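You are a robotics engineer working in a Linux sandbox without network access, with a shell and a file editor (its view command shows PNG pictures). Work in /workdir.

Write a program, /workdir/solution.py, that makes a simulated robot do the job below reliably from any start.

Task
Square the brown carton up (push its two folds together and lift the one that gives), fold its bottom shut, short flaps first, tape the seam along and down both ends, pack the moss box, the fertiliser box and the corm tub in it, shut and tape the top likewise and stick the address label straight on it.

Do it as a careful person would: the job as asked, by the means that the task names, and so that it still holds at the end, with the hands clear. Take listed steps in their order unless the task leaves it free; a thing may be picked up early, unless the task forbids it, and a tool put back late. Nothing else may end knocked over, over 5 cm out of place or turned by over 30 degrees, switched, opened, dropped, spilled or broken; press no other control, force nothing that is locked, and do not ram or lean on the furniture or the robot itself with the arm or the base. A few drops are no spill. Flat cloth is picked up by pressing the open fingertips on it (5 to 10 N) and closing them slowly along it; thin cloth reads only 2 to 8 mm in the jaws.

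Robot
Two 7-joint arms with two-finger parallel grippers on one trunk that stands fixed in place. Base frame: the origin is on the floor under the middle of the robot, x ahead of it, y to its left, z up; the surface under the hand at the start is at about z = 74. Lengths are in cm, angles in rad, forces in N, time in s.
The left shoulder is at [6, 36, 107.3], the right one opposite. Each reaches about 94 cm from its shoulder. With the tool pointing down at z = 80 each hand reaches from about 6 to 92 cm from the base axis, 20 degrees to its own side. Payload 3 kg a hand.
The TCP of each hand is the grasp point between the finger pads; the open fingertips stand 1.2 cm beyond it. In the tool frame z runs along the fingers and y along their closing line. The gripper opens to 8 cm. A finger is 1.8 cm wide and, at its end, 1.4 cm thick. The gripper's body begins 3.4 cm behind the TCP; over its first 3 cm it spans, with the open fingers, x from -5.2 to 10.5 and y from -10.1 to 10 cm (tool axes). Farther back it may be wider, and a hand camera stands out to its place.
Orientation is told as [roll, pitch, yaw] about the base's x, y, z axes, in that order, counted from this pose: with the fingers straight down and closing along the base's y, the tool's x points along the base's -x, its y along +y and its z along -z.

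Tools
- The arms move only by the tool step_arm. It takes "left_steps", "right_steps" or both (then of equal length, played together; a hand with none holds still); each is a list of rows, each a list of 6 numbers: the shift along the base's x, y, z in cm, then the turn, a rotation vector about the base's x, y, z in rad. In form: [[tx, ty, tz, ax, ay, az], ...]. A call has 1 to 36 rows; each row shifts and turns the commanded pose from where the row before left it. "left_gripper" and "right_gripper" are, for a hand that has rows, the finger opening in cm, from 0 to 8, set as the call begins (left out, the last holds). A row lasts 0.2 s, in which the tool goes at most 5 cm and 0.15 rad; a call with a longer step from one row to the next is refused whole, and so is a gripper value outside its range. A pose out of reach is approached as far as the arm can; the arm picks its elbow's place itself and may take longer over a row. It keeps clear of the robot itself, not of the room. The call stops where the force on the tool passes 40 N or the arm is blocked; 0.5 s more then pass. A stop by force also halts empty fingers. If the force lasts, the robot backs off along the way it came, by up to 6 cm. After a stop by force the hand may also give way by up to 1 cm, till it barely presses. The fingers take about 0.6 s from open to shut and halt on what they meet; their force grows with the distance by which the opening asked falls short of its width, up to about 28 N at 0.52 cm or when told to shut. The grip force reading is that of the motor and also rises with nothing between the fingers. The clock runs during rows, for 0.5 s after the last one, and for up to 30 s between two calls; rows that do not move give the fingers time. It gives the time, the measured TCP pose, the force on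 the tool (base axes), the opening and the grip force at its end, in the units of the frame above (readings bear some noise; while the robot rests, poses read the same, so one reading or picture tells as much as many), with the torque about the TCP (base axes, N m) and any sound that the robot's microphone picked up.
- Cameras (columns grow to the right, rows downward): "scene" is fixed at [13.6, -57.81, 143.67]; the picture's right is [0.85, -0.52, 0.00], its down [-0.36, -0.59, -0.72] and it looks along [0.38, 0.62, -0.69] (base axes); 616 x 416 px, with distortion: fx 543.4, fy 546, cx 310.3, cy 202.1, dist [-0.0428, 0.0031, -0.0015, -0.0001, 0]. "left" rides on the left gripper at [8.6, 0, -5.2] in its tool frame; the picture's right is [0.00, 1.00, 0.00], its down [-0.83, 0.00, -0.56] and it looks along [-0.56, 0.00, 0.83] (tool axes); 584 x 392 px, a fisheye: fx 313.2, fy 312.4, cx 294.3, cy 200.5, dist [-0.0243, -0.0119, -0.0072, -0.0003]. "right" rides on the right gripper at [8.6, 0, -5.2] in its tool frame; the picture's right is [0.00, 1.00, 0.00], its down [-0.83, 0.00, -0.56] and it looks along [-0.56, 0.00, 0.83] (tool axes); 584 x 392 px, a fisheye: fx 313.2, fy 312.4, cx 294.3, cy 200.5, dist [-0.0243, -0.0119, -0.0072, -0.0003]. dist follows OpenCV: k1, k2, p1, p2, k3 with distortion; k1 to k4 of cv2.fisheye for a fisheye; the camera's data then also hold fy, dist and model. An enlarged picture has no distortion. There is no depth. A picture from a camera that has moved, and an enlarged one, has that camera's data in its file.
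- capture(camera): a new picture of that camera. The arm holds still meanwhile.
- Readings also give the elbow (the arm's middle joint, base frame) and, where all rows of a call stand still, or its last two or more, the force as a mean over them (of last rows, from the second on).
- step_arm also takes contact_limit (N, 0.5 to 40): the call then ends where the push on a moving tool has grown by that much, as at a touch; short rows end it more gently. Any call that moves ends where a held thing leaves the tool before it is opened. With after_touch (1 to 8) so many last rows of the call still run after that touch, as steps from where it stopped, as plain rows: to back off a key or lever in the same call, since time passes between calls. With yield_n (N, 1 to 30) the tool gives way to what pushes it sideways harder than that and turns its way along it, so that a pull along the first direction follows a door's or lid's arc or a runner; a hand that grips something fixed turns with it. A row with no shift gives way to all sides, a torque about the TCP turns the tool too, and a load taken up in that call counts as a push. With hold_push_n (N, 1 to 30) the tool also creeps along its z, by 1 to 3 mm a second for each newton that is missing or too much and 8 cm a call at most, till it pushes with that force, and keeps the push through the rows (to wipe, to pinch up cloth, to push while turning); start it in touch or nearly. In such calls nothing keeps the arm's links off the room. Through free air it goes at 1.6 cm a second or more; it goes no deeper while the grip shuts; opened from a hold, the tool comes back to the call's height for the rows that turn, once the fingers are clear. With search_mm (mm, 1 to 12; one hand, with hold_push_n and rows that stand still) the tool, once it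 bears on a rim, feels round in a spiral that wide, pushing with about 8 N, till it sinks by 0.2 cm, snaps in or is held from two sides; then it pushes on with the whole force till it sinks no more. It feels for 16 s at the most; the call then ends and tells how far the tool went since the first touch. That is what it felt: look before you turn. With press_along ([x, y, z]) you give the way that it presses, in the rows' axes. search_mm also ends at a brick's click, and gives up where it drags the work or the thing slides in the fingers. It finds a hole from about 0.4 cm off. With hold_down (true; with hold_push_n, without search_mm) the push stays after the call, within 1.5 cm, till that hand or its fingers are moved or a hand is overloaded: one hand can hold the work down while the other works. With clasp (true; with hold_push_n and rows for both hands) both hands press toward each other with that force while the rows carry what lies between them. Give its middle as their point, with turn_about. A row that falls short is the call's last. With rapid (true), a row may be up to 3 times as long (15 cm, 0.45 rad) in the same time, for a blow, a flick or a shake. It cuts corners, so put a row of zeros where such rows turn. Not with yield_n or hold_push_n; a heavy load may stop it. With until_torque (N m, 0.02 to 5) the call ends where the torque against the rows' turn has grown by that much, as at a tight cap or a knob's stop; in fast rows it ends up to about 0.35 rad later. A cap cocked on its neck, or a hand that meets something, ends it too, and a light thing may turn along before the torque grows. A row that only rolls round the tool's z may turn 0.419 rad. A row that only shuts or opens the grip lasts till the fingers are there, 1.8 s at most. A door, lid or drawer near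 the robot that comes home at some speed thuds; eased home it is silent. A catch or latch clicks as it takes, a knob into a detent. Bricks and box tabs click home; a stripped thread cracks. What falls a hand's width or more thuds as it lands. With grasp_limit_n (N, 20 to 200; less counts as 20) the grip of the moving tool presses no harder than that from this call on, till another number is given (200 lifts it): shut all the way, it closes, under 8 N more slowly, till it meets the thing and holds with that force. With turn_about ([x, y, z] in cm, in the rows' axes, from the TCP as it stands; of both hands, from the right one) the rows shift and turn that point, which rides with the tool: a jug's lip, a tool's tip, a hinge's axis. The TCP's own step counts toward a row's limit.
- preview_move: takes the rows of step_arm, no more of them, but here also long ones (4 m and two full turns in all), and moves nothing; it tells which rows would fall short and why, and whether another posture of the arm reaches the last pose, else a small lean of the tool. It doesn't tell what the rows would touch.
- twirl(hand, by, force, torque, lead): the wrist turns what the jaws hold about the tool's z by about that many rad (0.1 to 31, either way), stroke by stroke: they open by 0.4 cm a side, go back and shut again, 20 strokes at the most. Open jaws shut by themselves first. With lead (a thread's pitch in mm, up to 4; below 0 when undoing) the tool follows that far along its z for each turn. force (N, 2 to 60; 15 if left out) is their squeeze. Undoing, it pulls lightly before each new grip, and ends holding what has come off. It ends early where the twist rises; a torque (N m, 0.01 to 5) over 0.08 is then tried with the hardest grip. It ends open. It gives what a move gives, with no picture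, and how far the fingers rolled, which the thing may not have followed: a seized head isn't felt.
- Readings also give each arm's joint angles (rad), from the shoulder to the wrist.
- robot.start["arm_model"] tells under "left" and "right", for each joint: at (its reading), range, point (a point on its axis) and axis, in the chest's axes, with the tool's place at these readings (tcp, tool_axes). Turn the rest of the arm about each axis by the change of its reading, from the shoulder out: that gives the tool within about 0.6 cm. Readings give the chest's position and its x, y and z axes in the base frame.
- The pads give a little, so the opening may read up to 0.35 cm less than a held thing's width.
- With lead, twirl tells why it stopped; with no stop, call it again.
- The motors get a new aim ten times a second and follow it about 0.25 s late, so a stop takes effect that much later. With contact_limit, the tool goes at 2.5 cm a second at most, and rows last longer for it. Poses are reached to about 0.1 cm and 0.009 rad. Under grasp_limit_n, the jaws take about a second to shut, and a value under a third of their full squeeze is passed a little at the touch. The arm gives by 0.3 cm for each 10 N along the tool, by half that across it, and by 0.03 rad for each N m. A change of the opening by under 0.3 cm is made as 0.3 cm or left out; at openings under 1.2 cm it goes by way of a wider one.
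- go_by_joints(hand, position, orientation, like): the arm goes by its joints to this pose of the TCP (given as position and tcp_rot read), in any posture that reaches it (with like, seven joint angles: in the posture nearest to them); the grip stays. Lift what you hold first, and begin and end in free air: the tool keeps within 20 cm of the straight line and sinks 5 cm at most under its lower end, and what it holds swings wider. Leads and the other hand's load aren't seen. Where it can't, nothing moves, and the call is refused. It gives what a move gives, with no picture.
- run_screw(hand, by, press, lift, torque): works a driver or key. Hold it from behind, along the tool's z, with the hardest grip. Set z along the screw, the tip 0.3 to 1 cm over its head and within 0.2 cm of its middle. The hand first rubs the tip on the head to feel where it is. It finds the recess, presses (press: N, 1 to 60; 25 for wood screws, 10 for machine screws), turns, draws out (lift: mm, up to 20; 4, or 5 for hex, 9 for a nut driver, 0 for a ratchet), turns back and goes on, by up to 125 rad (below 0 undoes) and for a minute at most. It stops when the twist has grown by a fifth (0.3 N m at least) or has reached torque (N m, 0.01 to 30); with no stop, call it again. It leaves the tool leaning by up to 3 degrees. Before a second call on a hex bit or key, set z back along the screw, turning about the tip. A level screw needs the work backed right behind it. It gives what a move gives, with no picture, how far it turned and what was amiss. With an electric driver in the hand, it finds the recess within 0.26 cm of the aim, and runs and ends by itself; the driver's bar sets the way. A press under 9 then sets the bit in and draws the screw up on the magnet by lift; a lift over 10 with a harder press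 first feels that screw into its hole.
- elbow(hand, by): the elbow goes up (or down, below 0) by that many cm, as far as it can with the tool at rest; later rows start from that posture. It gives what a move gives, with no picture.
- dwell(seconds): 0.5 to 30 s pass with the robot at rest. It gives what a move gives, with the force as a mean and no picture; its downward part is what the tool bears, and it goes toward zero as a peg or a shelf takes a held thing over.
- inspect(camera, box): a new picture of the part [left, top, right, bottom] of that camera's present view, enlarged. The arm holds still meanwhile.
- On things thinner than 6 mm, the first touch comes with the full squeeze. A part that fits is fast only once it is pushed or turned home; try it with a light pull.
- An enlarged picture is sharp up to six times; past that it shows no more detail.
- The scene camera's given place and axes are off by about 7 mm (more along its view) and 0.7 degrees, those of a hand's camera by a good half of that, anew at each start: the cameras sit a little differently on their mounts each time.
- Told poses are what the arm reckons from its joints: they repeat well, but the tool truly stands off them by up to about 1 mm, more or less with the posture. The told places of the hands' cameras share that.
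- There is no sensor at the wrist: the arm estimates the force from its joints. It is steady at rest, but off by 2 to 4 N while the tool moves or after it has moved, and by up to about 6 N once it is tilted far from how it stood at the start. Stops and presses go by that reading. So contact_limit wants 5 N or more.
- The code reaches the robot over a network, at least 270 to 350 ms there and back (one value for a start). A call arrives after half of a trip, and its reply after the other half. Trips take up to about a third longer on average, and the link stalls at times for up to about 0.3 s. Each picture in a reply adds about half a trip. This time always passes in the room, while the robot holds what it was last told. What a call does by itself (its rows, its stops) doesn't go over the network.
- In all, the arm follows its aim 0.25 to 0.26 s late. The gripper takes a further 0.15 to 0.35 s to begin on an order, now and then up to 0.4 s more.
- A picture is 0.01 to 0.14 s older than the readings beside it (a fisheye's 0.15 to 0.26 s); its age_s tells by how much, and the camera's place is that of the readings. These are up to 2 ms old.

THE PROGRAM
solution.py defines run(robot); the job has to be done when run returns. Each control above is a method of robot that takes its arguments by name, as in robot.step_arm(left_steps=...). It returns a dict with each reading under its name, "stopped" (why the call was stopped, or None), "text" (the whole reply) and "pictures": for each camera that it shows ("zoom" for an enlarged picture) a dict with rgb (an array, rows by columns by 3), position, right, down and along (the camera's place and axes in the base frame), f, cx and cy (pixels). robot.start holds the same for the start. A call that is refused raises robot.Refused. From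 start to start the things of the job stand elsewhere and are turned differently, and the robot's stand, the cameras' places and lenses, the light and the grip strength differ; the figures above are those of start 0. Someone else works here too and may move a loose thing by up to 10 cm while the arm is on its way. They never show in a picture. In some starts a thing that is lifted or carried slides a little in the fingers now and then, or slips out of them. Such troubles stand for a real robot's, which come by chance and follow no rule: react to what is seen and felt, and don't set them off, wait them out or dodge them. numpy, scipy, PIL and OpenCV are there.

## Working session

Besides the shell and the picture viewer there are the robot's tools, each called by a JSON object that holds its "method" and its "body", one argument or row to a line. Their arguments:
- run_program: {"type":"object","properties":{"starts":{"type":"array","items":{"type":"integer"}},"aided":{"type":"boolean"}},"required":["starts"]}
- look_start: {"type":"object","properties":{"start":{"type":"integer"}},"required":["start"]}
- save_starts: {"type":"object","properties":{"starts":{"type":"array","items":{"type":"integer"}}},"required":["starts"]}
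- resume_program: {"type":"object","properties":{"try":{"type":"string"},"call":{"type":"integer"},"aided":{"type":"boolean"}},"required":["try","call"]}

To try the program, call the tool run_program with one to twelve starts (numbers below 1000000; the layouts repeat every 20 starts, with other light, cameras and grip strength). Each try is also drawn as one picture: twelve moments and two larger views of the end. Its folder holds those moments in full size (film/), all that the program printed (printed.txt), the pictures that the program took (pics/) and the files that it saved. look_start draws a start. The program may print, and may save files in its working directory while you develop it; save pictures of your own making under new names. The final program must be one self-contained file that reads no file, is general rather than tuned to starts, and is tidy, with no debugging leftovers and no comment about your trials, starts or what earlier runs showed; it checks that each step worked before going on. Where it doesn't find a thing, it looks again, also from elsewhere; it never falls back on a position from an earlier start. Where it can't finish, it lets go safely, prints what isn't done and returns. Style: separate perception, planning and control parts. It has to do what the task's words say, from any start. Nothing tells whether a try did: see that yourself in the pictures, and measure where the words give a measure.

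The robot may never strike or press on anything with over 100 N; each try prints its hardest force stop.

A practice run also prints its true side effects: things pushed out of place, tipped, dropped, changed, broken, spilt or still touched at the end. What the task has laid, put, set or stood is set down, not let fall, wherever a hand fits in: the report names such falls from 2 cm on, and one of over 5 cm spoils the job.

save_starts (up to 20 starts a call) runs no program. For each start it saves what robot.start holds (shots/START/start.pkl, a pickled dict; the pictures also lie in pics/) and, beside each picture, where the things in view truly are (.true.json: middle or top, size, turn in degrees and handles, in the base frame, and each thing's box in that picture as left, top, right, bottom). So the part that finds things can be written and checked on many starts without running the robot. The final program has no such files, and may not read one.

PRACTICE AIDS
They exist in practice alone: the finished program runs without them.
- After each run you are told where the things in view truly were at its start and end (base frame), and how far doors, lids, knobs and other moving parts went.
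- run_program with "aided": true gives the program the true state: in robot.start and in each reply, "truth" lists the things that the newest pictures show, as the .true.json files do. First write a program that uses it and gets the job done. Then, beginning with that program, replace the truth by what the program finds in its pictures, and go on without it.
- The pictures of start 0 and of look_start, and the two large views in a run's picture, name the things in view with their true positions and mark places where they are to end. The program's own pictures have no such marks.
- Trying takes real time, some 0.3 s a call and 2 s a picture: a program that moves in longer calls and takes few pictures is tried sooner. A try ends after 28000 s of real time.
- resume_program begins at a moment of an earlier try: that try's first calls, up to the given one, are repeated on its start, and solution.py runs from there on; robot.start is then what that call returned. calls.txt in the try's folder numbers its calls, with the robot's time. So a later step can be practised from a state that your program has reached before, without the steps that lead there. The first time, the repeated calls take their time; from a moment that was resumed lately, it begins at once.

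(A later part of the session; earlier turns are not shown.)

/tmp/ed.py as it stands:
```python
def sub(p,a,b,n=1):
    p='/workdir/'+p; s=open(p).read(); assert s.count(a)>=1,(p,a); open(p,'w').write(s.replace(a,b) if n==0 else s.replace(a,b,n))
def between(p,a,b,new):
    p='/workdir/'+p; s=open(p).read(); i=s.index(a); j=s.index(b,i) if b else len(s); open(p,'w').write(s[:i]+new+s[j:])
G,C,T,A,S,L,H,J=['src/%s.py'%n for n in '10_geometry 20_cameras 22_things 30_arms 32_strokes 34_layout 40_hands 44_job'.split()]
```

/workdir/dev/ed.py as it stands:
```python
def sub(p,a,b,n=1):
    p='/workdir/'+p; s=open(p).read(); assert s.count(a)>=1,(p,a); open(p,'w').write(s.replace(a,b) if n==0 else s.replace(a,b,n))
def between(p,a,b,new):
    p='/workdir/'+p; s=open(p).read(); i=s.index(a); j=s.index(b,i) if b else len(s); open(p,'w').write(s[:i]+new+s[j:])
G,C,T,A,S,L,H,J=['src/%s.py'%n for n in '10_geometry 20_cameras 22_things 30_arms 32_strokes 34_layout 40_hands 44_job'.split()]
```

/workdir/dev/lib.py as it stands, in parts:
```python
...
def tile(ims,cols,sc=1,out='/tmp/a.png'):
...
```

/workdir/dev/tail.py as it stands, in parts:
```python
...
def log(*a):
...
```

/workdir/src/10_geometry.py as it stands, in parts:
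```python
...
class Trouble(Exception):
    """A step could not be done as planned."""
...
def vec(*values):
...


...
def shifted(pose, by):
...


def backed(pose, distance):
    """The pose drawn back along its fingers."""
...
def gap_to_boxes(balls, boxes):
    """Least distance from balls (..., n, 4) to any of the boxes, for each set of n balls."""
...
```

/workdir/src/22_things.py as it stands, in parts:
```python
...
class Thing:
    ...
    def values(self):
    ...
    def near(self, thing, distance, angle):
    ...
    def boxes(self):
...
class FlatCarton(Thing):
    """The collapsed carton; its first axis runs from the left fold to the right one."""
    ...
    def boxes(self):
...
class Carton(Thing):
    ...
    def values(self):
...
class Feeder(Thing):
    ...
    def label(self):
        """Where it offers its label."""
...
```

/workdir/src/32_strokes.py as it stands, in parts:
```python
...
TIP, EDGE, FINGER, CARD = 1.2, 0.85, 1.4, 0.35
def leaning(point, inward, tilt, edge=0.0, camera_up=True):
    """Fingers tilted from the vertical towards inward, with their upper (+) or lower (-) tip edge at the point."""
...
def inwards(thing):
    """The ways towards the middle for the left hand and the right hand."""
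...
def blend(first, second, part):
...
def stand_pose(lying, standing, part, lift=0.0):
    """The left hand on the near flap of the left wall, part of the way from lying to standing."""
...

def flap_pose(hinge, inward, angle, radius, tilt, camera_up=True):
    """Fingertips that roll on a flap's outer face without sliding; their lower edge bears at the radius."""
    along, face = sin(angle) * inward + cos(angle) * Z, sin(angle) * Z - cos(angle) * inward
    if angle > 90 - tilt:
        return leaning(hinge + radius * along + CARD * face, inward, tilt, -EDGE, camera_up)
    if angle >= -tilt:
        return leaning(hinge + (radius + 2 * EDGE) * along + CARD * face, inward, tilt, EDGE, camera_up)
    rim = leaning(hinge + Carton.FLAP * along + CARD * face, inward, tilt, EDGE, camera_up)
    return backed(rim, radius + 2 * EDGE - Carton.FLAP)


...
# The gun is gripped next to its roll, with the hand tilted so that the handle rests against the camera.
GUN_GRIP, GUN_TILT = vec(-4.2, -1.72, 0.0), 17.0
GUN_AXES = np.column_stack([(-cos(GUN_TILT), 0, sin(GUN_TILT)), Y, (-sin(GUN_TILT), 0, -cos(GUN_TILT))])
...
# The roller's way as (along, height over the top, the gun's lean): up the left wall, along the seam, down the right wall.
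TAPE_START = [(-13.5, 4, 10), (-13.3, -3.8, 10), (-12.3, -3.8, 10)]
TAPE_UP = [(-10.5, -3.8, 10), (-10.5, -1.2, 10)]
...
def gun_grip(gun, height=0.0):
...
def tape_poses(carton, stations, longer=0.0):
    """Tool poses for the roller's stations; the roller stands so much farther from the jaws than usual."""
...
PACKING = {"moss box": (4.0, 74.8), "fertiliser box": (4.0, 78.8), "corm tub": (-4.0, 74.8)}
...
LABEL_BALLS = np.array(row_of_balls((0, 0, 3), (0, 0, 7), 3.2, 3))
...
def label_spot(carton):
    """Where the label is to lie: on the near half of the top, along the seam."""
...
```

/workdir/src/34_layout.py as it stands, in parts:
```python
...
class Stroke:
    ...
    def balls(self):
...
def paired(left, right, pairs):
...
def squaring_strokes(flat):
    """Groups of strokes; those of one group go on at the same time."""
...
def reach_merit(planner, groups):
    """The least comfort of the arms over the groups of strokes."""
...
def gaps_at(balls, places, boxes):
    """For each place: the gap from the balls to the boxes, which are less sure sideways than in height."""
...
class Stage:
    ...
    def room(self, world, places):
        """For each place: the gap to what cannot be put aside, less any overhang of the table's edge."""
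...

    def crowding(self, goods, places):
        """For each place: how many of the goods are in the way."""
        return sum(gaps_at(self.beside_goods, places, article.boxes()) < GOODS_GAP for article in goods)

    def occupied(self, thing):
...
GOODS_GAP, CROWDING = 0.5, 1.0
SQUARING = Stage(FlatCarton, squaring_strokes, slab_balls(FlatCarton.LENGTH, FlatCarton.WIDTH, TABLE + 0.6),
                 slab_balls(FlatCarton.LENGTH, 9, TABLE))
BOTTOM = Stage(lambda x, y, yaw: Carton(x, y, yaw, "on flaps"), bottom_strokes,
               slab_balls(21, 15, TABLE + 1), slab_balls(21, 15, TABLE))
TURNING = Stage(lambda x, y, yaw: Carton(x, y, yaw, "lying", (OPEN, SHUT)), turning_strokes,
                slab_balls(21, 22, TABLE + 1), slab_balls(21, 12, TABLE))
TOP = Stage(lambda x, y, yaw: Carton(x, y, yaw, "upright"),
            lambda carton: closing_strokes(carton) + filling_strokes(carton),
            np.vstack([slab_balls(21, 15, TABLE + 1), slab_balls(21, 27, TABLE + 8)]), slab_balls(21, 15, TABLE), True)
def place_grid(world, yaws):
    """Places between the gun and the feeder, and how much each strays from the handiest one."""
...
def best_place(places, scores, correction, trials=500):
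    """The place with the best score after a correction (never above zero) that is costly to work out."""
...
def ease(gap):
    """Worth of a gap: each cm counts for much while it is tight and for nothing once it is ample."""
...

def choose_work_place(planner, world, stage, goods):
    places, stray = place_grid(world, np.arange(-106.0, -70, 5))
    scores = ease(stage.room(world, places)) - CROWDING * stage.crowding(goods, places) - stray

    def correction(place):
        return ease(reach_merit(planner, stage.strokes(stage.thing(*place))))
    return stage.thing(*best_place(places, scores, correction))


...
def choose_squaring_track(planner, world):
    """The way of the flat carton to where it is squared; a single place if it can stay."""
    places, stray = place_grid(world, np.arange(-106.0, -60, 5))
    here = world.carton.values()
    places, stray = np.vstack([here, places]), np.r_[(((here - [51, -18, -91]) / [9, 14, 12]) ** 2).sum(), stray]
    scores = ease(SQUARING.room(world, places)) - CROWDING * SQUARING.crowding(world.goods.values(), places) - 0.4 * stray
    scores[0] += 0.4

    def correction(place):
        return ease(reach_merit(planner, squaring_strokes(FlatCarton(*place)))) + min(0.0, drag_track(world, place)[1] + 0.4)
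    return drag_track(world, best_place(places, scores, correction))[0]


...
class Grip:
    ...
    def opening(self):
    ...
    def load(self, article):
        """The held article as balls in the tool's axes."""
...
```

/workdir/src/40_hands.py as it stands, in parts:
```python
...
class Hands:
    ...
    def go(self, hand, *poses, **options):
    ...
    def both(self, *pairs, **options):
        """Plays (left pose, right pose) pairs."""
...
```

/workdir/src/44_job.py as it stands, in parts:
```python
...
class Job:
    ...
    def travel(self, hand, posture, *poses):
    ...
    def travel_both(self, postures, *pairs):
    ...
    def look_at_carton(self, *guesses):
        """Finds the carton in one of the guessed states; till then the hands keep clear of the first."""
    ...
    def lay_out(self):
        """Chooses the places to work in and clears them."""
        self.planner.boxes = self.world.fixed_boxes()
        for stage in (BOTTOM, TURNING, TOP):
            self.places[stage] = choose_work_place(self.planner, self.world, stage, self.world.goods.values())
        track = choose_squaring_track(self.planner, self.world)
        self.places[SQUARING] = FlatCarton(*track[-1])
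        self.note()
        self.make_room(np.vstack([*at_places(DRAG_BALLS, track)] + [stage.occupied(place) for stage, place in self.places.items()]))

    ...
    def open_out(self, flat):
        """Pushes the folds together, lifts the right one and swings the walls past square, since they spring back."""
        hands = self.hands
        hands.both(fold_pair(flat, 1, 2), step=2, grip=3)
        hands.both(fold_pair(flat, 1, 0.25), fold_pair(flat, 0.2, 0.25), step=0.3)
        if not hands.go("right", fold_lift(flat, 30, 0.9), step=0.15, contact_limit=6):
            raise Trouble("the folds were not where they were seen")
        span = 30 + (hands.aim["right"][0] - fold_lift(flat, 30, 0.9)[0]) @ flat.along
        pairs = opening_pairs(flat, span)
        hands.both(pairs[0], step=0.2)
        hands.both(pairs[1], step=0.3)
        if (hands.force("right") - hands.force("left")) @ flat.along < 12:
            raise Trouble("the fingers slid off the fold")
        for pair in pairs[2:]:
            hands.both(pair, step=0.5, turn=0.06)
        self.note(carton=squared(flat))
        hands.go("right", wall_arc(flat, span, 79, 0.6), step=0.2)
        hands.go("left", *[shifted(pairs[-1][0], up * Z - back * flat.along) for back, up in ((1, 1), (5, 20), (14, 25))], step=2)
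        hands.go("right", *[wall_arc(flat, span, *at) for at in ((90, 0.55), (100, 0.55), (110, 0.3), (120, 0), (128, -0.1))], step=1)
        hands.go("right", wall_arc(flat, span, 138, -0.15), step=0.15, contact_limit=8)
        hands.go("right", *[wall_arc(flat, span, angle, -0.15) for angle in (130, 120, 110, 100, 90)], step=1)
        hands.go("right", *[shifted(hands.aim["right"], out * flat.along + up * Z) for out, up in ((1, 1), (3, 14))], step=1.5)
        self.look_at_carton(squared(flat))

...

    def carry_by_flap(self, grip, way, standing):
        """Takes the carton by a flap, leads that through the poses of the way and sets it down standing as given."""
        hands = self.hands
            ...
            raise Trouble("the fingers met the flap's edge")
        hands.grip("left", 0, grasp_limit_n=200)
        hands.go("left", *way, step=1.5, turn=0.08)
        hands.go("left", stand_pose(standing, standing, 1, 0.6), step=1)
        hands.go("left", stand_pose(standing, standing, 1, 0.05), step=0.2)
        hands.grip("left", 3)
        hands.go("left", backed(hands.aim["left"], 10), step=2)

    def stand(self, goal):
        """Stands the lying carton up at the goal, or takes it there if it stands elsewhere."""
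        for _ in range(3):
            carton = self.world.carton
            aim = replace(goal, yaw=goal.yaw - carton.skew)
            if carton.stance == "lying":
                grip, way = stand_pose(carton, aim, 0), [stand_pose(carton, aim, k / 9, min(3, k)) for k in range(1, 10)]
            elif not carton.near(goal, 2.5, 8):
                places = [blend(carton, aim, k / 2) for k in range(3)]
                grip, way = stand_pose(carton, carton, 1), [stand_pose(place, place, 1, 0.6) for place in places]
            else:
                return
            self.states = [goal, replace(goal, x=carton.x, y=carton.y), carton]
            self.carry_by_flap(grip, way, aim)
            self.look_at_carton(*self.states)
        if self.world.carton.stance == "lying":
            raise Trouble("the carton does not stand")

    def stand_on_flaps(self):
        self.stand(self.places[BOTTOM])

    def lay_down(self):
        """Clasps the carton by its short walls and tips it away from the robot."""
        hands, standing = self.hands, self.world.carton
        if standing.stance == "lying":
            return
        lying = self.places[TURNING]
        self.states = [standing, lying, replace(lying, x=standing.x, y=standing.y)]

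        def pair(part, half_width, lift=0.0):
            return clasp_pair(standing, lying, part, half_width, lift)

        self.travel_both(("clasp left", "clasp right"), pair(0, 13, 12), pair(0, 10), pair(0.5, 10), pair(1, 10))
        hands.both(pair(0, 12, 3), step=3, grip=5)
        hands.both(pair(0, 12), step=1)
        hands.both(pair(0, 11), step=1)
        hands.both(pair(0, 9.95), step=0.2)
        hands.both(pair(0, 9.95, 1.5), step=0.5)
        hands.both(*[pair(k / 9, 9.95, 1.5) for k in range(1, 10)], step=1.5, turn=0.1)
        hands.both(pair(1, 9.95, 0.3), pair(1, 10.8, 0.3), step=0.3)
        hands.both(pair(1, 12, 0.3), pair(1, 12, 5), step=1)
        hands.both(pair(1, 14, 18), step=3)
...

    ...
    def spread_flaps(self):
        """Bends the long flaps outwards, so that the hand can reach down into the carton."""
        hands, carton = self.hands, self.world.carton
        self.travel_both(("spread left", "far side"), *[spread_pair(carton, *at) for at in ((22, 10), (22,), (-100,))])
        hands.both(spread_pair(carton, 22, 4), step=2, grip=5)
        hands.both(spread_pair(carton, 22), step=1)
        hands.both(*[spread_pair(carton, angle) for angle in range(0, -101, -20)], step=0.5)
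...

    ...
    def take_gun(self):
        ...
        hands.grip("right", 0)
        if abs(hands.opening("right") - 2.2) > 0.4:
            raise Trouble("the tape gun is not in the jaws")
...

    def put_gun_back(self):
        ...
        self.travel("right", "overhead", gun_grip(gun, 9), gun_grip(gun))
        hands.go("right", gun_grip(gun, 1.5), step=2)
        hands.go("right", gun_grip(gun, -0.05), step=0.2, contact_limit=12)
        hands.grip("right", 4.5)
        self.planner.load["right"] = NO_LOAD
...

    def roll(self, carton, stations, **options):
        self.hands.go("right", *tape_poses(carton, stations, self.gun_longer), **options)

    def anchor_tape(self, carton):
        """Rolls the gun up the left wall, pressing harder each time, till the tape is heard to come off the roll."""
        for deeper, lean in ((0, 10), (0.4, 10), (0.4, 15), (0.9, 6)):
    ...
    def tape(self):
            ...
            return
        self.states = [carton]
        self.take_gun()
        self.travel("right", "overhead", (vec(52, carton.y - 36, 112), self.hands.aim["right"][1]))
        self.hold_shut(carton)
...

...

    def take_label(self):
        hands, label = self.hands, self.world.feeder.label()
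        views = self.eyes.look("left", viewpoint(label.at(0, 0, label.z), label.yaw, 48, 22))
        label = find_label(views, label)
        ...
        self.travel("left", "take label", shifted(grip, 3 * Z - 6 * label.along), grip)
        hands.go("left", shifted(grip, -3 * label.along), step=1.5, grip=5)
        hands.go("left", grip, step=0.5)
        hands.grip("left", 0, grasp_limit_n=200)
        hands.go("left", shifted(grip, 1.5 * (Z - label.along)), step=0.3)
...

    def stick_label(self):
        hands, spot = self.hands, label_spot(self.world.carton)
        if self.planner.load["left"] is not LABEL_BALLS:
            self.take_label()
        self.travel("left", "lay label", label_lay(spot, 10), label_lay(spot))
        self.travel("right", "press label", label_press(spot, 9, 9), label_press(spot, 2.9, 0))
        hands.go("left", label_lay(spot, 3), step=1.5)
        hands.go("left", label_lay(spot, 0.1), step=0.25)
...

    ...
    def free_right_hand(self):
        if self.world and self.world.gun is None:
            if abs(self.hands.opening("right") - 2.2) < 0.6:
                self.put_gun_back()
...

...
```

```bash
cd /workdir && cat > /tmp/ed1.py <<'E'
exec(open('/workdir/dev/ed.py').read())
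sub(S,"TAPE_START = [(-13.5, 4, 10), (-13.3, -3.8, 10), (-12.3, -3.8, 10)]","TAPE_START = [(-13.5, 4, 16), (-13.3, -3.8, 13), (-12.3, -3.8, 10)]")
sub(S,'''def flap_pose(hinge''','''def carry_pair(carton, half_width, lift=0.0):
    """Both hands' fingertips on the short walls of the standing carton, just under their upper edges."""
    return [leaning(carton.middle + (3.1 + lift) * Z - half_width * inward, inward, 65, EDGE) for inward in inwards(carton)]


def flap_pose(hinge''')
sub(L,'''def choose_work_place(planner, world, stage, goods):
    places, stray = place_grid(world, np.arange(-106.0, -70, 5))
    scores = ease(stage.room(world, places)) - CROWDING * stage.crowding(goods, places) - stray

    def correction(place):
        return ease(reach_merit(planner, stage.strokes(stage.thing(*place))))
    return stage.thing(*best_place(places, scores, correction))
''','''def choose_work_place(planner, world, stage):
    places, stray = place_grid(world, np.arange(-106.0, -70, 5))
    return stage.thing(*best_place(places, stage.roominess(world, places) - stray, partial(stage.reach, planner)))


def worth_moving(planner, world, stage, goal):
    """Whether the stage would be much easier with the standing carton at the goal, and the hands can take it there."""
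    places = np.array([world.carton.values()[:3], goal.values()[:3]])
    here, there = stage.roominess(world, places) + [stage.reach(planner, place) for place in places]
    hands = [stroke.balls() for place in places
             for stroke in paired("", "", [carry_pair(stage.thing(*place), width) for width in (10, 12)])]
    return here < there - 0.8 and gap_to_boxes(np.vstack(hands), world.boxes(without=world.carton)) > -0.3
''')
sub(L,'''    def crowding(self, goods, places):
        """For each place: how many of the goods are in the way."""
        return sum(gaps_at(self.beside_goods, places, article.boxes()) < GOODS_GAP for article in goods)
''','''    def roominess(self, world, places):
        """For each place: the worth of its room, less something for each of the goods that is in the way."""
        in_way = sum(gaps_at(self.beside_goods, places, article.boxes()) < GOODS_GAP for article in world.goods.values())
        return ease(self.room(world, places)) - CROWDING * in_way

    def reach(self, planner, place):
        return ease(reach_merit(planner, self.strokes(self.thing(*place))))
''')
sub(L,"scores = ease(SQUARING.room(world, places)) - CROWDING * SQUARING.crowding(world.goods.values(), places) - 0.4 * stray","scores = SQUARING.roominess(world, places) - 0.4 * stray")
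sub(L,"return ease(reach_merit(planner, squaring_strokes(FlatCarton(*place)))) + min(","return SQUARING.reach(planner, place) + min(")
sub(J,"choose_work_place(self.planner, self.world, stage, self.world.goods.values())","choose_work_place(self.planner, self.world, stage)")
between(J,"    def carry_by_flap(self","    def stand_on_flaps(self",'''    def stand(self, goal):
        """Takes the lying carton by a flap and stands it up at the goal."""
        hands, lying = self.hands, self.world.carton
        if lying.stance != "lying":
            return
        self.states = [goal, replace(goal, x=lying.x, y=lying.y), lying]
        aim = replace(goal, yaw=goal.yaw - lying.skew)
        grip, way = stand_pose(lying, aim, 0), [stand_pose(lying, aim, k / 9, min(3, k)) for k in range(1, 10)]
        self.travel("left", "stand up", shifted(backed(grip, 6), 8 * Z), grip, *way[2::3])
        hands.go("left", backed(grip, 6), backed(grip, 3), step=2, grip=3)
        if hands.go("left", grip, step=0.5, contact_limit=9):
            raise Trouble("the fingers met the flap's edge")
        hands.grip("left", 0, grasp_limit_n=200)
        hands.go("left", *way, step=1.5, turn=0.08)
        hands.go("left", stand_pose(aim, aim, 1, 0.6), step=1)
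        hands.go("left", stand_pose(aim, aim, 1, 0.05), step=0.2)
        hands.grip("left", 3)
        hands.go("left", backed(hands.aim["left"], 4), step=1.5)
        with suppress(Trouble):
            hands.go("left", backed(hands.aim["left"], 6), step=2)
        if self.look_at_carton(*self.states).stance == "lying":
            raise Trouble("the carton does not stand")

    def carton_in_place(self):
        """The standing carton, after both hands have taken it back to its place if it had strayed too far."""
        hands, carton = self.hands, self.world.carton
        if carton.stance == "lying":
            raise Trouble("the carton has fallen over")
        stage = TOP if carton.stance == "upright" else BOTTOM
        goal = self.places[stage]
        goal = replace(carton, x=goal.x, y=goal.y, yaw=goal.yaw)
        if carton.near(goal, 0.8, 3) or not worth_moving(self.planner, self.world, stage, goal):
            return carton
        self.states = [goal, carton]
        self.travel_both(("end left", "end right"), carry_pair(carton, 15, 9), carry_pair(carton, 10), carry_pair(goal, 10))
        hands.both(carry_pair(carton, 13), step=2, grip=5)
        hands.both(carry_pair(carton, 11), step=1)
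        hands.both(carry_pair(carton, 10), step=0.2)
        hands.both(*[carry_pair(blend(carton, goal, k / 4), 10, 0.3) for k in range(5)], step=0.7, turn=0.05)
        hands.both(carry_pair(goal, 10), carry_pair(goal, 11), step=0.2)
        hands.both(carry_pair(goal, 13), carry_pair(goal, 15, 9), step=2)
        return self.look_at_carton(*self.states)

''')
sub(J,'''        hands, standing = self.hands, self.world.carton
        if standing.stance == "lying":
            return
        lying = self.places[TURNING]''','''        if self.world.carton.stance == "lying":
            return
        hands, standing, lying = self.hands, self.carton_in_place(), self.places[TURNING]''')
sub(J,'''reach down into the carton."""
        hands, carton = self.hands, self.world.carton''','''reach down into the carton."""
        hands, carton = self.hands, self.carton_in_place()''')
sub(J,'''            return
        hands, carton = self.hands, self.world.carton
        along, floor = PACKING[name]''','''            return
        hands, carton = self.hands, self.carton_in_place()
        along, floor = PACKING[name]''')
sub(J,'''since they spring back."""
        hands, carton = self.hands, self.world.carton
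        radius''','''since they spring back."""
        hands, carton = self.hands, self.carton_in_place()
        radius''')
sub(J,'''        hands, carton = self.hands, self.world.carton
        if min(carton.flaps[0][2:]) > 36:
            return
''','''        if min(self.world.carton.flaps[0][2:]) > 36:
            return
        hands, carton = self.hands, self.carton_in_place()
''')
sub(J,'''            return
        self.states = [carton]
        self.take_gun()''','''            return
        carton = self.carton_in_place()
        self.states = [carton]
        self.take_gun()''')
sub(J,'''        hands, spot = self.hands, label_spot(self.world.carton)
        if self.planner.load["left"] is not LABEL_BALLS:
            self.take_label()
''','''        if self.planner.load["left"] is not LABEL_BALLS:
            self.carton_in_place()
            self.take_label()
        hands, spot = self.hands, label_spot(self.world.carton)
''')
# gun slip
sub(J,'''        self.hands.go("right", *tape_poses(carton, stations, self.gun_longer), **options)
''','''        self.hands.go("right", *tape_poses(carton, stations, self.gun_longer), **options)
        if abs(self.hands.opening("right") - GUN_WIDTH) > 0.3:
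            raise Trouble("the tape gun has slipped in the jaws")
''')
sub(J,'''        if abs(hands.opening("right") - 2.2) > 0.4:''','''        if abs(hands.opening("right") - GUN_WIDTH) > 0.25:''')
sub(J,'''            if abs(self.hands.opening("right") - 2.2) < 0.6:''','''            if self.hands.opening("right") > GUN_WIDTH - 0.6:''')
sub(S,"GUN_GRIP, GUN_TILT = vec(-4.2, -1.72, 0.0), 17.0","GUN_GRIP, GUN_TILT, GUN_WIDTH = vec(-4.2, -1.72, 0.0), 17.0, 2.2")
sub(J,'''        hands.go("right", gun_grip(gun, 1.5), step=2)
        hands.go("right", gun_grip(gun, -0.05), step=0.2, contact_limit=12)
''','''        if not hands.go("right", gun_grip(gun, 1), step=0.5, contact_limit=12):
            hands.go("right", gun_grip(gun, -0.05), step=0.2, contact_limit=12)
''')
sub(J,'''        hands.grip("left", 0, grasp_limit_n=200)
        hands.go("left", shifted(grip, 1.5 * (Z - label.along)), step=0.3)''','''        hands.grip("left", 0, grasp_limit_n=200)
        for _ in range(2):
            if hands.opening("left") > 0.3:
                hands.grip("left", 2.5)
                hands.grip("left", 0)
        hands.go("left", shifted(grip, 1.5 * (Z - label.along)), step=0.3)''')
E
python3 /tmp/ed1.py && PEEK="take_label" THINGS="address label" ./build 99 079_start110 16
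```

```text
smoke ok
call 535
```

{"method": "resume_program", "body": {
  "try": "079_start110",
  "call": 535,
  "aided": true
}}

```text
start 110: the program ran to its end; ended at 1429 s after 57 calls; force stops 2, the hardest at 46 N; side effects: none; picture: runs/080_start110/film.png
truly, at the start (base frame, cm): brown carton middle [49.3, -2.5, 74.2], turned -106.0 degrees; moss box middle [50.3, 25.3, 76.0], turned -130.0 degrees; brown carton inside top [45.5, -1.4, 80.8], turned -106.0 degrees; fertiliser box middle [63.0, 21.7, 75.5], turned 89.0 degrees; corm tub middle [54.1, 15.0, 76.6], turned 19.0 degrees; address label middle [70.0, 21.9, 81.5], turned -79.0 degrees; brown carton back top flap middle [53.3, -17.2, 75.0], turned to 0.0 degrees (shut 90.0, open 0.0); brown carton front top flap middle [56.9, -4.7, 74.2], turned to 0.0 degrees (shut 90.0, open 0.0); brown carton left top flap middle [57.4, -1.2, 74.8], turned to 0.0 degrees (shut 90.0, open 0.0); brown carton right top flap middle [52.0, -20.4, 74.4], turned to -0.0 degrees (shut 90.0, open 0.0); brown carton back wall middle [45.7, -15.0, 75.0], turned to 178.0 degrees (shut 90.0, open 0.0); brown carton left wall middle [50.2, 0.9, 74.8], turned to 2.0 degrees (shut 90.0, open 0.0); label feeder middle [74.0, 22.7, 77.7], turned -79.0 degrees; brown carton right wall middle [44.7, -18.4, 74.4], turned to 2.0 degrees (shut 90.0, open 0.0); carton leaflet middle [86.7, -9.3, 87.3], turned -89.0 degrees; brown carton back bottom flap middle [38.1, -12.8, 75.0], turned to 0.0 degrees (shut 90.0, open 0.0)
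truly, at the end (base frame, cm): brown carton middle [55.6, -9.0, 78.7], turned -98.0 degrees; address label middle [45.5, -9.3, 83.5], turned 172.0 degrees; square post middle [66.7, -54.5, 83.2], turned -90.0 degrees; square post middle [73.3, -54.5, 83.2], turned -90.0 degrees; seedling pot middle [58.0, -54.5, 78.0], turned -170.0 degrees; seedling pot middle [49.5, -54.5, 78.0], turned 170.0 degrees; light module middle [44.6, -60.2, 74.9], turned 90.0 degrees; post holder middle [70.0, -54.5, 75.4], turned -90.0 degrees; lamp base middle [59.5, -74.0, 75.9], turned -90.0 degrees; green tape gun middle [56.7, -36.7, 76.9], turned 6.0 degrees; pot saucer middle [47.5, -74.0, 75.7], turned -90.0 degrees; lamp bar middle [70.5, -74.0, 74.7], turned -90.0 degrees; brown carton left top flap middle [50.0, -1.6, 82.9], turned to 90.0 degrees (shut 90.0, open 0.0); brown carton left wall middle [50.3, 1.7, 78.7], turned to 87.0 degrees (shut 90.0, open 0.0); lamp leaflet middle [88.9, -74.0, 87.3], turned -90.0 degrees; brown carton back top flap middle [45.5, -8.3, 83.3], turned to 90.3 degrees (shut 90.0, open 0.0)
truly, parts that move: brown carton back top flap turns from 90 (shut) to 0 (open) degrees: 0 at the start, -99 to 90.4 on the way, 90.3 at the end; brown carton front top flap turns from 90 (shut) to 0 (open) degrees: 0 at the start, -97.9 to 90.4 on the way, 90.2 at the end; brown carton left top flap turns from 90 (shut) to 0 (open) degrees: 0 at the start, -4.3 to 113.3 on the way, 90 at the end; brown carton right top flap turns from 90 (shut) to 0 (open) degrees: -0 at the start, -0 to 99.2 on the way, 90 at the end; brown carton back wall turns from 90 (shut) to 0 (open) degrees: 178 at the start, 45.1 to 178 on the way, 93 at the end; brown carton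 left wall turns from 90 (shut) to 0 (open) degrees: 2 at the start, 2 to 134.9 on the way, 87 at the end; brown carton right wall turns from 90 (shut) to 0 (open) degrees: 2 at the start, 2 to 134.9 on the way, 87 at the end; brown carton back bottom flap turns from 90 (shut) to 0 (open) degrees: 0 at the start, -2.4 to 90.4 on the way, 90 at the end
```

```bash
cd /workdir && grep -v "capt\|go_b" runs/080_start110/log.txt | cut -c1-140 | head -24; ls runs/080_start110/p*l.png; python3 - <<'E'
exec(open('/workdir/dev/lib.py').read())
fs=sorted(glob.glob('/workdir/runs/080_start110/p*l.png'))
tile([cv2.imread(f)[:,:,::-1][60:330,130:460] for f in fs[1:]],4)
E
```

```text
STEP 16 stick the label on call 535 t=1318
  FIT Label  (70.2 22.0 10.9) v1 ERR 0.18 0.11 -0.1 | z81.5 tilt0
  #539 step take_label:566 L(63.9 20.8 83.5) F(0 2 -0) o6.00 |(48.9 -8.4) y-98 z78.7 w87 T90,?,90,90 B90,?,90,? |addr(70.0 21.9 81.5) y-79 t
  #543 step take_label:567 L(66.8 21.4 83.5) F(0 2 -2) o4.98 |(48.9 -8.4) y-98 z78.7 wNone T?,?,90,90 B?,?,?,? |addr(70.0 21.9 81.5) y-79 t0
  #547 step take_label:568 L(66.9 21.5 83.7) F(1 2 2) o0.03 |(48.9 -8.4) y-98 z78.7 wNone T?,?,90,90 B?,?,?,? |addr(71.2 22.2 82.4) y-79 t0
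  #551 step take_label:573 L(65.4 21.0 85.0) F(1 3 -2) o0.03 |(48.9 -8.4) y-98 z78.7 wNone T?,?,90,90 B?,?,?,? |addr(69.6 21.7 83.1) y-79 t2
  #555 step take_label:574 L(59.0 19.8 95.5) F(1 2 -2) o0.03 |(48.9 -8.4) y-98 z78.7 wNone T?,90,90,90 B?,?,?,? |addr(62.4 20.3 92.2) y-79 t
  #565 step stick_label:584 L(46.1 -5.8 90.2) F(-3 -0 1) o0.03
  #566 step stick_label:585 L(46.2 -5.8 87.3) F(-2 0 1) o0.03
  #567 step stick_label:586 R(45.4 -11.0 86.9) F(-2 2 3) o2.49
  #568 step stick_label:587 R(45.4 -11.0 85.0) F(-5 1 19) o2.49
  #569 step stick_label:588 L(46.1 -5.8 87.3) F(-2 -0 1) o1.53
  #570 step stick_label:590 L(46.4 -3.7 89.5) F(-1 0 0) o1.53
  #571 step stick_label:591 L(47.9 6.5 100.3) F(-3 -0 0) o1.53
  #572 step stick_label:592 R(45.4 -11.0 86.9) F(-2 2 2) o2.49
  #573 step stick_label:594 R(45.9 -7.4 86.2) F(-1 -0 2) o2.49
  #574 step stick_label:595 R(46.0 -7.4 84.9) F(-4 -0 15) o2.52
  #575 step stick_label:596 R(45.9 -7.4 86.3) F(-0 2 -1) o2.49
  #576 step stick_label:594 R(46.3 -4.5 86.3) F(-0 1 2) o2.49
  #577 step stick_label:595 R(46.3 -4.4 84.8) F(-4 0 12) o2.52
  #578 step stick_label:596 R(46.3 -4.5 86.3) F(1 1 -1) o2.49
  #579 step stick_label:597 R(45.0 -13.3 98.8) F(-1 2 -0) o2.49
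  FIT Carton  (49.0 -8.4 -98.0 0.0 90.0 90.0 90.0 90.0) v4 ERR -0.06 0.06 0.0 | z78.7 w87 T90,90,90,90 B?,?,?,?
  FIT Label  (45.5 -9.2 -98.0) v4 ERR -0.08 -0.02 -0.0 | z83.5 tilt0
runs/080_start110/p539l.png
runs/080_start110/p543l.png
runs/080_start110/p547l.png
runs/080_start110/p551l.png
runs/080_start110/p555l.png
```

View /tmp/a.png

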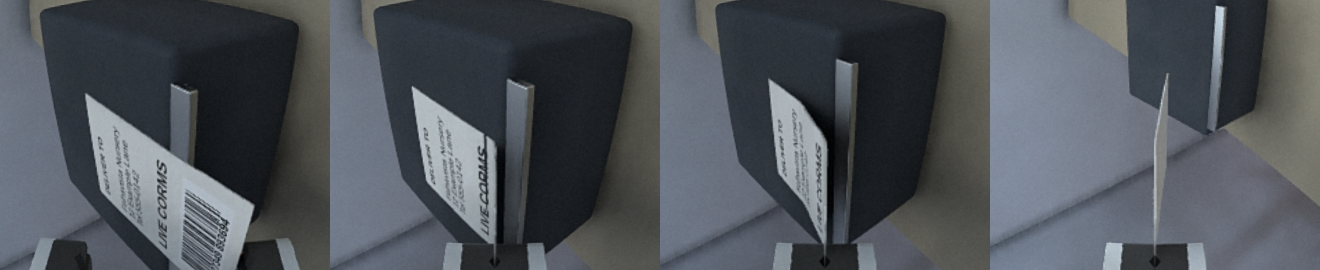

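```bash
cd /workdir && cat > /tmp/ed2.py <<'E'
exec(open('/workdir/dev/ed.py').read())
sub(J,'''        hands.go("left", shifted(grip, -3 * label.along), step=1.5, grip=5)
        hands.go("left", grip, step=0.5)
''','''        hands.go("left", shifted(grip, -1.3 * Z - 3 * label.along), step=1, grip=3)
        hands.go("left", shifted(grip, -1.3 * Z), grip, step=0.4)
''')
sub(J,'''    def take_label(self):
''','''    def take_label(self):
        """The lower finger lifts the label's end before the jaws shut, so that it cannot jam between them."""
''')
E
python3 /tmp/ed2.py; cat > /tmp/e1.py <<'E'
def exp(job):
    global worth_moving
    old=worth_moving; stage=TOP if job.world.carton.stance=='upright' else BOTTOM
    p=job.places[stage]; t0=_time.time(); log('worth',old(job.planner,job.world,stage,p),_time.time()-t0)
    worth_moving=lambda *a:(log('worth',old(*a)),True)[1]
    job.places[stage]=replace(p,x=p.x+4,y=p.y-4,yaw=p.yaw+14); job.carton_in_place()
    job.places[stage]=p; job.carton_in_place()
    worth_moving=old
    job.tape(); job.views=[]; 
    global untaped_parts
    u=untaped_parts; k=[0]
    def untaped_parts(c,v):
        k[0]+=1; return ['x'] if k[0]==1 else u(c,v)
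    job.tape()
    raise _Stop
E
STRICT=1 EXP=/tmp/e1.py ./build 99 079_start110 6
```

```text
smoke ok
call 150
```

{"method": "resume_program", "body": {
  "try": "079_start110",
  "call": 150,
  "aided": true
}}

```text
start 110: the program ran to its end; ended at 857 s after 207 calls; force stops 0; side effects: none; picture: runs/081_start110/film.png
truly, at the start (base frame, cm): brown carton middle [49.3, -2.5, 74.2], turned -106.0 degrees; moss box middle [50.3, 25.3, 76.0], turned -130.0 degrees; brown carton inside top [45.5, -1.4, 80.8], turned -106.0 degrees; fertiliser box middle [63.0, 21.7, 75.5], turned 89.0 degrees; corm tub middle [54.1, 15.0, 76.6], turned 19.0 degrees; address label middle [70.0, 21.9, 81.5], turned -79.0 degrees; brown carton back top flap middle [53.3, -17.2, 75.0], turned to 0.0 degrees (shut 90.0, open 0.0); brown carton front top flap middle [56.9, -4.7, 74.2], turned to 0.0 degrees (shut 90.0, open 0.0); brown carton left top flap middle [57.4, -1.2, 74.8], turned to 0.0 degrees (shut 90.0, open 0.0); brown carton right top flap middle [52.0, -20.4, 74.4], turned to -0.0 degrees (shut 90.0, open 0.0); brown carton back wall middle [45.7, -15.0, 75.0], turned to 178.0 degrees (shut 90.0, open 0.0); brown carton left wall middle [50.2, 0.9, 74.8], turned to 2.0 degrees (shut 90.0, open 0.0); label feeder middle [74.0, 22.7, 77.7], turned -79.0 degrees; brown carton right wall middle [44.7, -18.4, 74.4], turned to 2.0 degrees (shut 90.0, open 0.0); carton leaflet middle [86.7, -9.3, 87.3], turned -89.0 degrees; brown carton back bottom flap middle [38.1, -12.8, 75.0], turned to 0.0 degrees (shut 90.0, open 0.0)
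truly, at the end (base frame, cm): brown carton middle [42.3, -9.6, 85.1], turned -84.0 degrees; moss box middle [50.3, 25.3, 76.0], turned -130.0 degrees; brown carton inside top [48.9, -8.9, 89.1], turned -84.0 degrees; fertiliser box middle [63.0, 21.7, 75.5], turned 89.0 degrees; corm tub middle [54.1, 15.0, 76.6], turned 19.0 degrees; address label middle [70.0, 21.9, 81.5], turned -79.0 degrees; square post middle [66.7, -54.5, 83.2], turned -90.0 degrees; square post middle [73.3, -54.5, 83.2], turned -90.0 degrees; seedling pot middle [58.0, -54.5, 78.0], turned -170.0 degrees; seedling pot middle [49.5, -54.5, 78.0], turned 170.0 degrees; light module middle [44.6, -60.2, 74.9], turned 90.0 degrees; brown carton left bottom flap middle [48.1, -2.1, 89.3], turned to 90.0 degrees (shut 90.0, open 0.0); post holder middle [70.0, -54.5, 75.4], turned -90.0 degrees; brown carton left wall middle [47.8, 1.2, 85.1], turned to 89.1 degrees (shut 90.0, open 0.0); lamp base middle [59.5, -74.0, 75.9], turned -90.0 degrees; green tape gun middle [56.8, -36.8, 76.9], turned 6.0 degrees
truly, parts that move: brown carton back top flap turns from 90 (shut) to 0 (open) degrees: 0 at the start, -1 to 3.9 on the way, 0.1 at the end; brown carton front top flap turns from 90 (shut) to 0 (open) degrees: 0 at the start, 0 to 15.6 on the way, 5.3 at the end; brown carton left top flap turns from 90 (shut) to 0 (open) degrees: 0 at the start, 0 to 0 on the way, 0 at the end; brown carton right top flap turns from 90 (shut) to 0 (open) degrees: -0 at the start, -0 to -0 on the way, -0 at the end; brown carton back wall turns from 90 (shut) to 0 (open) degrees: 178 at the start, 45.1 to 178 on the way, 90.9 at the end; brown carton left wall turns from 90 (shut) to 0 (open) degrees: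 2 at the start, 2 to 134.9 on the way, 89.1 at the end; brown carton right wall turns from 90 (shut) to 0 (open) degrees: 2 at the start, 2 to 134.9 on the way, 89.1 at the end; brown carton back bottom flap turns from 90 (shut) to 0 (open) degrees: 0 at the start, -2.4 to 90.4 on the way, 90.1 at the end
```

```bash
cd /workdir && grep -v "capt\|go_b" runs/081_start110/log.txt | grep "worth\|carton_in\|FIT Car\|TAPE\|PRINT\|STOP\|snap\|END\|CRASH" | cut -c1-150
```

```text
worth False 0.0899803638458252
worth False
  #153 step carton_in_place:279 L(50.1 4.8 88.0) F(-4 2 1) o5.01 R(50.0 -24.0 87.9) F(-2 4 -0) o5.01
  #154 step carton_in_place:280 L(50.1 2.8 88.0) F(-3 1 1) o5.01 R(49.9 -22.0 87.9) F(-2 3 -1) o5.01
  #155 step carton_in_place:281 L(50.2 2.2 87.9) F(-4 9 1) o5.01 R(50.1 -21.4 87.9) F(-2 -6 1) o5.01
  #156 step carton_in_place:282 L(50.9 -2.4 88.2) F(-4 9 0) o5.01 R(56.2 -25.4 88.3) F(0 -3 -0) o5.01
  #157 step carton_in_place:283 L(50.7 -1.9 88.0) F(-2 1 0) o5.01 R(56.3 -26.0 88.0) F(-2 1 0) o5.01
  #158 step carton_in_place:284 L(49.8 2.0 97.0) F(-3 1 2) o5.01 R(57.2 -29.9 96.9) F(-1 3 -0) o5.01
  FIT Carton  (49.5 -14.7 -75.4 0.9 90.0 90.0 54.0 48.8) v4 ERR -0.11 0.05 -0.4 | z85.1 w88 T?,0,6,1 B88,88,53,47
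worth True
  #172 step carton_in_place:279 L(45.9 -0.8 87.9) F(-4 2 2) o5.01 R(53.1 -28.7 88.0) F(-3 2 0) o5.01
  #173 step carton_in_place:280 L(46.4 -2.6 87.9) F(-4 1 2) o5.01 R(52.6 -26.7 88.0) F(-2 2 1) o5.01
  #174 step carton_in_place:281 L(46.6 -3.3 87.9) F(-6 9 2) o5.01 R(52.5 -26.2 88.0) F(0 -4 1) o5.01
  #175 step carton_in_place:282 L(49.8 1.9 88.2) F(-4 10 2) o5.01 R(49.2 -21.7 88.3) F(0 -6 -1) o5.01
  #176 step carton_in_place:283 L(49.8 2.6 88.0) F(-3 -1 2) o5.01 R(49.2 -22.4 88.0) F(-3 3 2) o5.01
  #177 step carton_in_place:284 L(49.7 6.6 96.9) F(-3 0 1) o5.01 R(49.1 -26.3 97.0) F(-4 2 -1) o5.01
  FIT Carton  (46.9 -9.7 -90.4 1.4 90.0 90.0 55.1 48.8) v4 ERR -0.12 0.05 -0.4 | z85.1 w89 T?,0,6,1 B87,87,52,47
  #192 step carton_in_place:279 L(46.9 4.7 87.9) F(-4 2 1) o5.01 R(46.8 -24.2 88.0) F(-2 2 0) o5.01
  #193 step carton_in_place:280 L(47.0 2.7 87.9) F(-4 1 1) o5.01 R(46.8 -22.2 88.0) F(-2 2 -1) o5.01
  #194 step carton_in_place:281 L(47.0 2.1 87.9) F(-3 10 1) o5.01 R(46.8 -21.6 88.0) F(-3 -5 1) o5.01
  #195 step carton_in_place:282 L(49.8 1.9 88.2) F(-4 8 1) o5.01 R(49.3 -21.8 88.3) F(-4 -6 -1) o5.01
  #196 step carton_in_place:283 L(49.7 2.5 87.9) F(-3 -0 1) o5.01 R(49.3 -22.4 88.0) F(-2 4 1) o5.01
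  #197 step carton_in_place:284 L(49.7 6.5 96.9) F(-4 1 0) o5.01 R(49.3 -26.4 97.0) F(-4 2 -2) o5.01
  FIT Carton  (46.9 -9.7 -90.1 1.6 90.0 90.0 54.8 48.4) v4 ERR -0.17 0.14 -0.1 | z85.1 w89 T?,0,6,1 B87,87,52,47
  #247 step end_tape:529 R(47.0 -28.4 102.4) F(-2 -1 -3) o2.19 snap
  FIT Carton  (47.7 -9.0 -86.6 2.1 90.0 90.0 90.0 90.0) v4 ERR -0.20 0.12 -0.1 | z85.1 w89 T?,0,5,0 B90,90,90,90
  TAPE down 4.0 6.5 off -0.1 0.0 []
  #276 step carton_in_place:279 L(46.8 5.3 88.0) F(-4 1 2) o5.01 R(48.5 -23.5 88.0) F(-3 2 2) o4.98
  #277 step carton_in_place:280 L(47.0 3.4 88.0) F(-4 2 2) o5.01 R(48.5 -21.6 87.9) F(-2 2 1) o4.98
  #278 step carton_in_place:281 L(47.0 2.8 87.9) F(-4 9 2) o5.01 R(48.5 -20.9 88.0) F(-2 -5 1) o4.98
  #279 step carton_in_place:282 L(49.9 1.9 88.3) F(-4 8 1) o5.01 R(49.3 -21.8 88.2) F(-3 -5 0) o4.98
  #280 step carton_in_place:283 L(49.7 2.5 88.0) F(-3 1 1) o5.01 R(49.3 -22.4 87.9) F(-3 4 1) o4.98
  #281 step carton_in_place:284 L(49.8 6.5 97.0) F(-3 1 1) o5.01 R(49.2 -26.4 96.8) F(-3 2 1) o4.98
  FIT Carton  (47.8 -9.8 -90.4 1.2 90.0 90.0 90.0 90.0) v4 ERR -0.11 0.08 -0.4 | z85.1 w89 T?,0,5,0 B90,90,90,90
  #330 step end_tape:529 R(47.8 -28.4 102.5) F(-0 -2 -3) o2.19 snap
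  FIT Carton  (49.0 -8.8 -83.7 1.0 90.0 90.0 90.0 90.0) v4 ERR -0.15 0.10 0.0 | z85.1 w89 T?,0,5,0 B90,90,90,90
  TAPE down 4.0 6.2 off 0.0 0.0 []
END (limit)
```

```bash
cd /workdir && cat > /tmp/ed2.py <<'E'
exec(open('/workdir/dev/ed.py').read())
sub(J,'''        hands.both(carry_pair(carton, 10), step=0.2)
        hands.both(*[carry_pair(blend(carton, goal, k / 4), 10, 0.3) for k in range(5)], step=0.7, turn=0.05)
        hands.both(carry_pair(goal, 10), carry_pair(goal, 11), step=0.2)
''','''        hands.both(carry_pair(carton, 9.85), carry_pair(carton, 9.85, 1.2), step=0.2)
        hands.both(*[carry_pair(blend(carton, goal, k / 4), 9.85, 1.2) for k in range(1, 5)], step=0.7, turn=0.05)
        hands.both(carry_pair(goal, 9.85), carry_pair(goal, 11), step=0.2)
''')
E
python3 /tmp/ed2.py; cat > /tmp/e1.py <<'E'
def exp(job):
    global worth_moving
    old=worth_moving; stage=TOP if job.world.carton.stance=='upright' else BOTTOM
    p=job.places[stage]
    worth_moving=lambda *a:(log('worth',old(*a)),True)[1]
    job.places[stage]=replace(p,x=p.x+4,y=p.y-4,yaw=p.yaw+14); job.carton_in_place()
    job.places[stage]=p; job.carton_in_place()
    raise _Stop
E
PEEK=carton_in_place STRICT=1 EXP=/tmp/e1.py ./build 99 079_start110 6
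```

```text
smoke ok
call 150
```

{"method": "resume_program", "body": {
  "try": "079_start110",
  "call": 150,
  "aided": true
}}

```text
start 110: the program ran to its end; ended at 602 s after 153 calls; force stops 1, the hardest at 40 N; side effects: none; picture: runs/082_start110/film.png
truly, at the start (base frame, cm): brown carton middle [49.3, -2.5, 74.2], turned -106.0 degrees; moss box middle [50.3, 25.3, 76.0], turned -130.0 degrees; brown carton inside top [45.5, -1.4, 80.8], turned -106.0 degrees; fertiliser box middle [63.0, 21.7, 75.5], turned 89.0 degrees; corm tub middle [54.1, 15.0, 76.6], turned 19.0 degrees; address label middle [70.0, 21.9, 81.5], turned -79.0 degrees; brown carton back top flap middle [53.3, -17.2, 75.0], turned to 0.0 degrees (shut 90.0, open 0.0); brown carton front top flap middle [56.9, -4.7, 74.2], turned to 0.0 degrees (shut 90.0, open 0.0); brown carton left top flap middle [57.4, -1.2, 74.8], turned to 0.0 degrees (shut 90.0, open 0.0); brown carton right top flap middle [52.0, -20.4, 74.4], turned to -0.0 degrees (shut 90.0, open 0.0); brown carton back wall middle [45.7, -15.0, 75.0], turned to 178.0 degrees (shut 90.0, open 0.0); brown carton left wall middle [50.2, 0.9, 74.8], turned to 2.0 degrees (shut 90.0, open 0.0); label feeder middle [74.0, 22.7, 77.7], turned -79.0 degrees; brown carton right wall middle [44.7, -18.4, 74.4], turned to 2.0 degrees (shut 90.0, open 0.0); carton leaflet middle [86.7, -9.3, 87.3], turned -89.0 degrees; brown carton back bottom flap middle [38.1, -12.8, 75.0], turned to 0.0 degrees (shut 90.0, open 0.0)
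truly, at the end (base frame, cm): brown carton middle [42.7, -9.8, 85.1], turned -90.0 degrees; moss box middle [50.3, 25.3, 76.0], turned -130.0 degrees; fertiliser box middle [63.0, 21.7, 75.5], turned 89.0 degrees; corm tub middle [54.1, 15.0, 76.6], turned 19.0 degrees; address label middle [70.0, 21.9, 81.5], turned -79.0 degrees; square post middle [66.7, -54.5, 83.2], turned -90.0 degrees; square post middle [73.3, -54.5, 83.2], turned -90.0 degrees; seedling pot middle [58.0, -54.5, 78.0], turned -170.0 degrees; seedling pot middle [49.5, -54.5, 78.0], turned 170.0 degrees; light module middle [44.6, -60.2, 74.9], turned 90.0 degrees; post holder middle [70.0, -54.5, 75.4], turned -90.0 degrees; brown carton left bottom flap middle [49.3, -3.0, 89.5], turned to 87.5 degrees (shut 90.0, open 0.0); lamp base middle [59.5, -74.0, 75.9], turned -90.0 degrees; brown carton left wall middle [49.3, 0.3, 85.1], turned to 88.9 degrees (shut 90.0, open 0.0); green tape gun middle [56.7, -37.0, 76.9], turned 6.0 degrees; pot saucer middle [47.5, -74.0, 75.7], turned -90.0 degrees
truly, parts that move: brown carton back top flap turns from 90 (shut) to 0 (open) degrees: 0 at the start, 0 to 1.5 on the way, 1.4 at the end; brown carton front top flap turns from 90 (shut) to 0 (open) degrees: 0 at the start, 0 to 6 on the way, 4.4 at the end; brown carton left top flap turns from 90 (shut) to 0 (open) degrees: 0 at the start, 0 to 0 on the way, 0 at the end; brown carton right top flap turns from 90 (shut) to 0 (open) degrees: -0 at the start, -0 to -0 on the way, -0 at the end; brown carton back wall turns from 90 (shut) to 0 (open) degrees: 178 at the start, 91.1 to 178 on the way, 91.1 at the end; brown carton left wall turns from 90 (shut) to 0 (open) degrees: 2 at the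 start, 2 to 88.9 on the way, 88.9 at the end; brown carton right wall turns from 90 (shut) to 0 (open) degrees: 2 at the start, 2 to 88.9 on the way, 88.9 at the end; brown carton back bottom flap turns from 90 (shut) to 0 (open) degrees: 0 at the start, 0 to 47.2 on the way, 46.2 at the end
```

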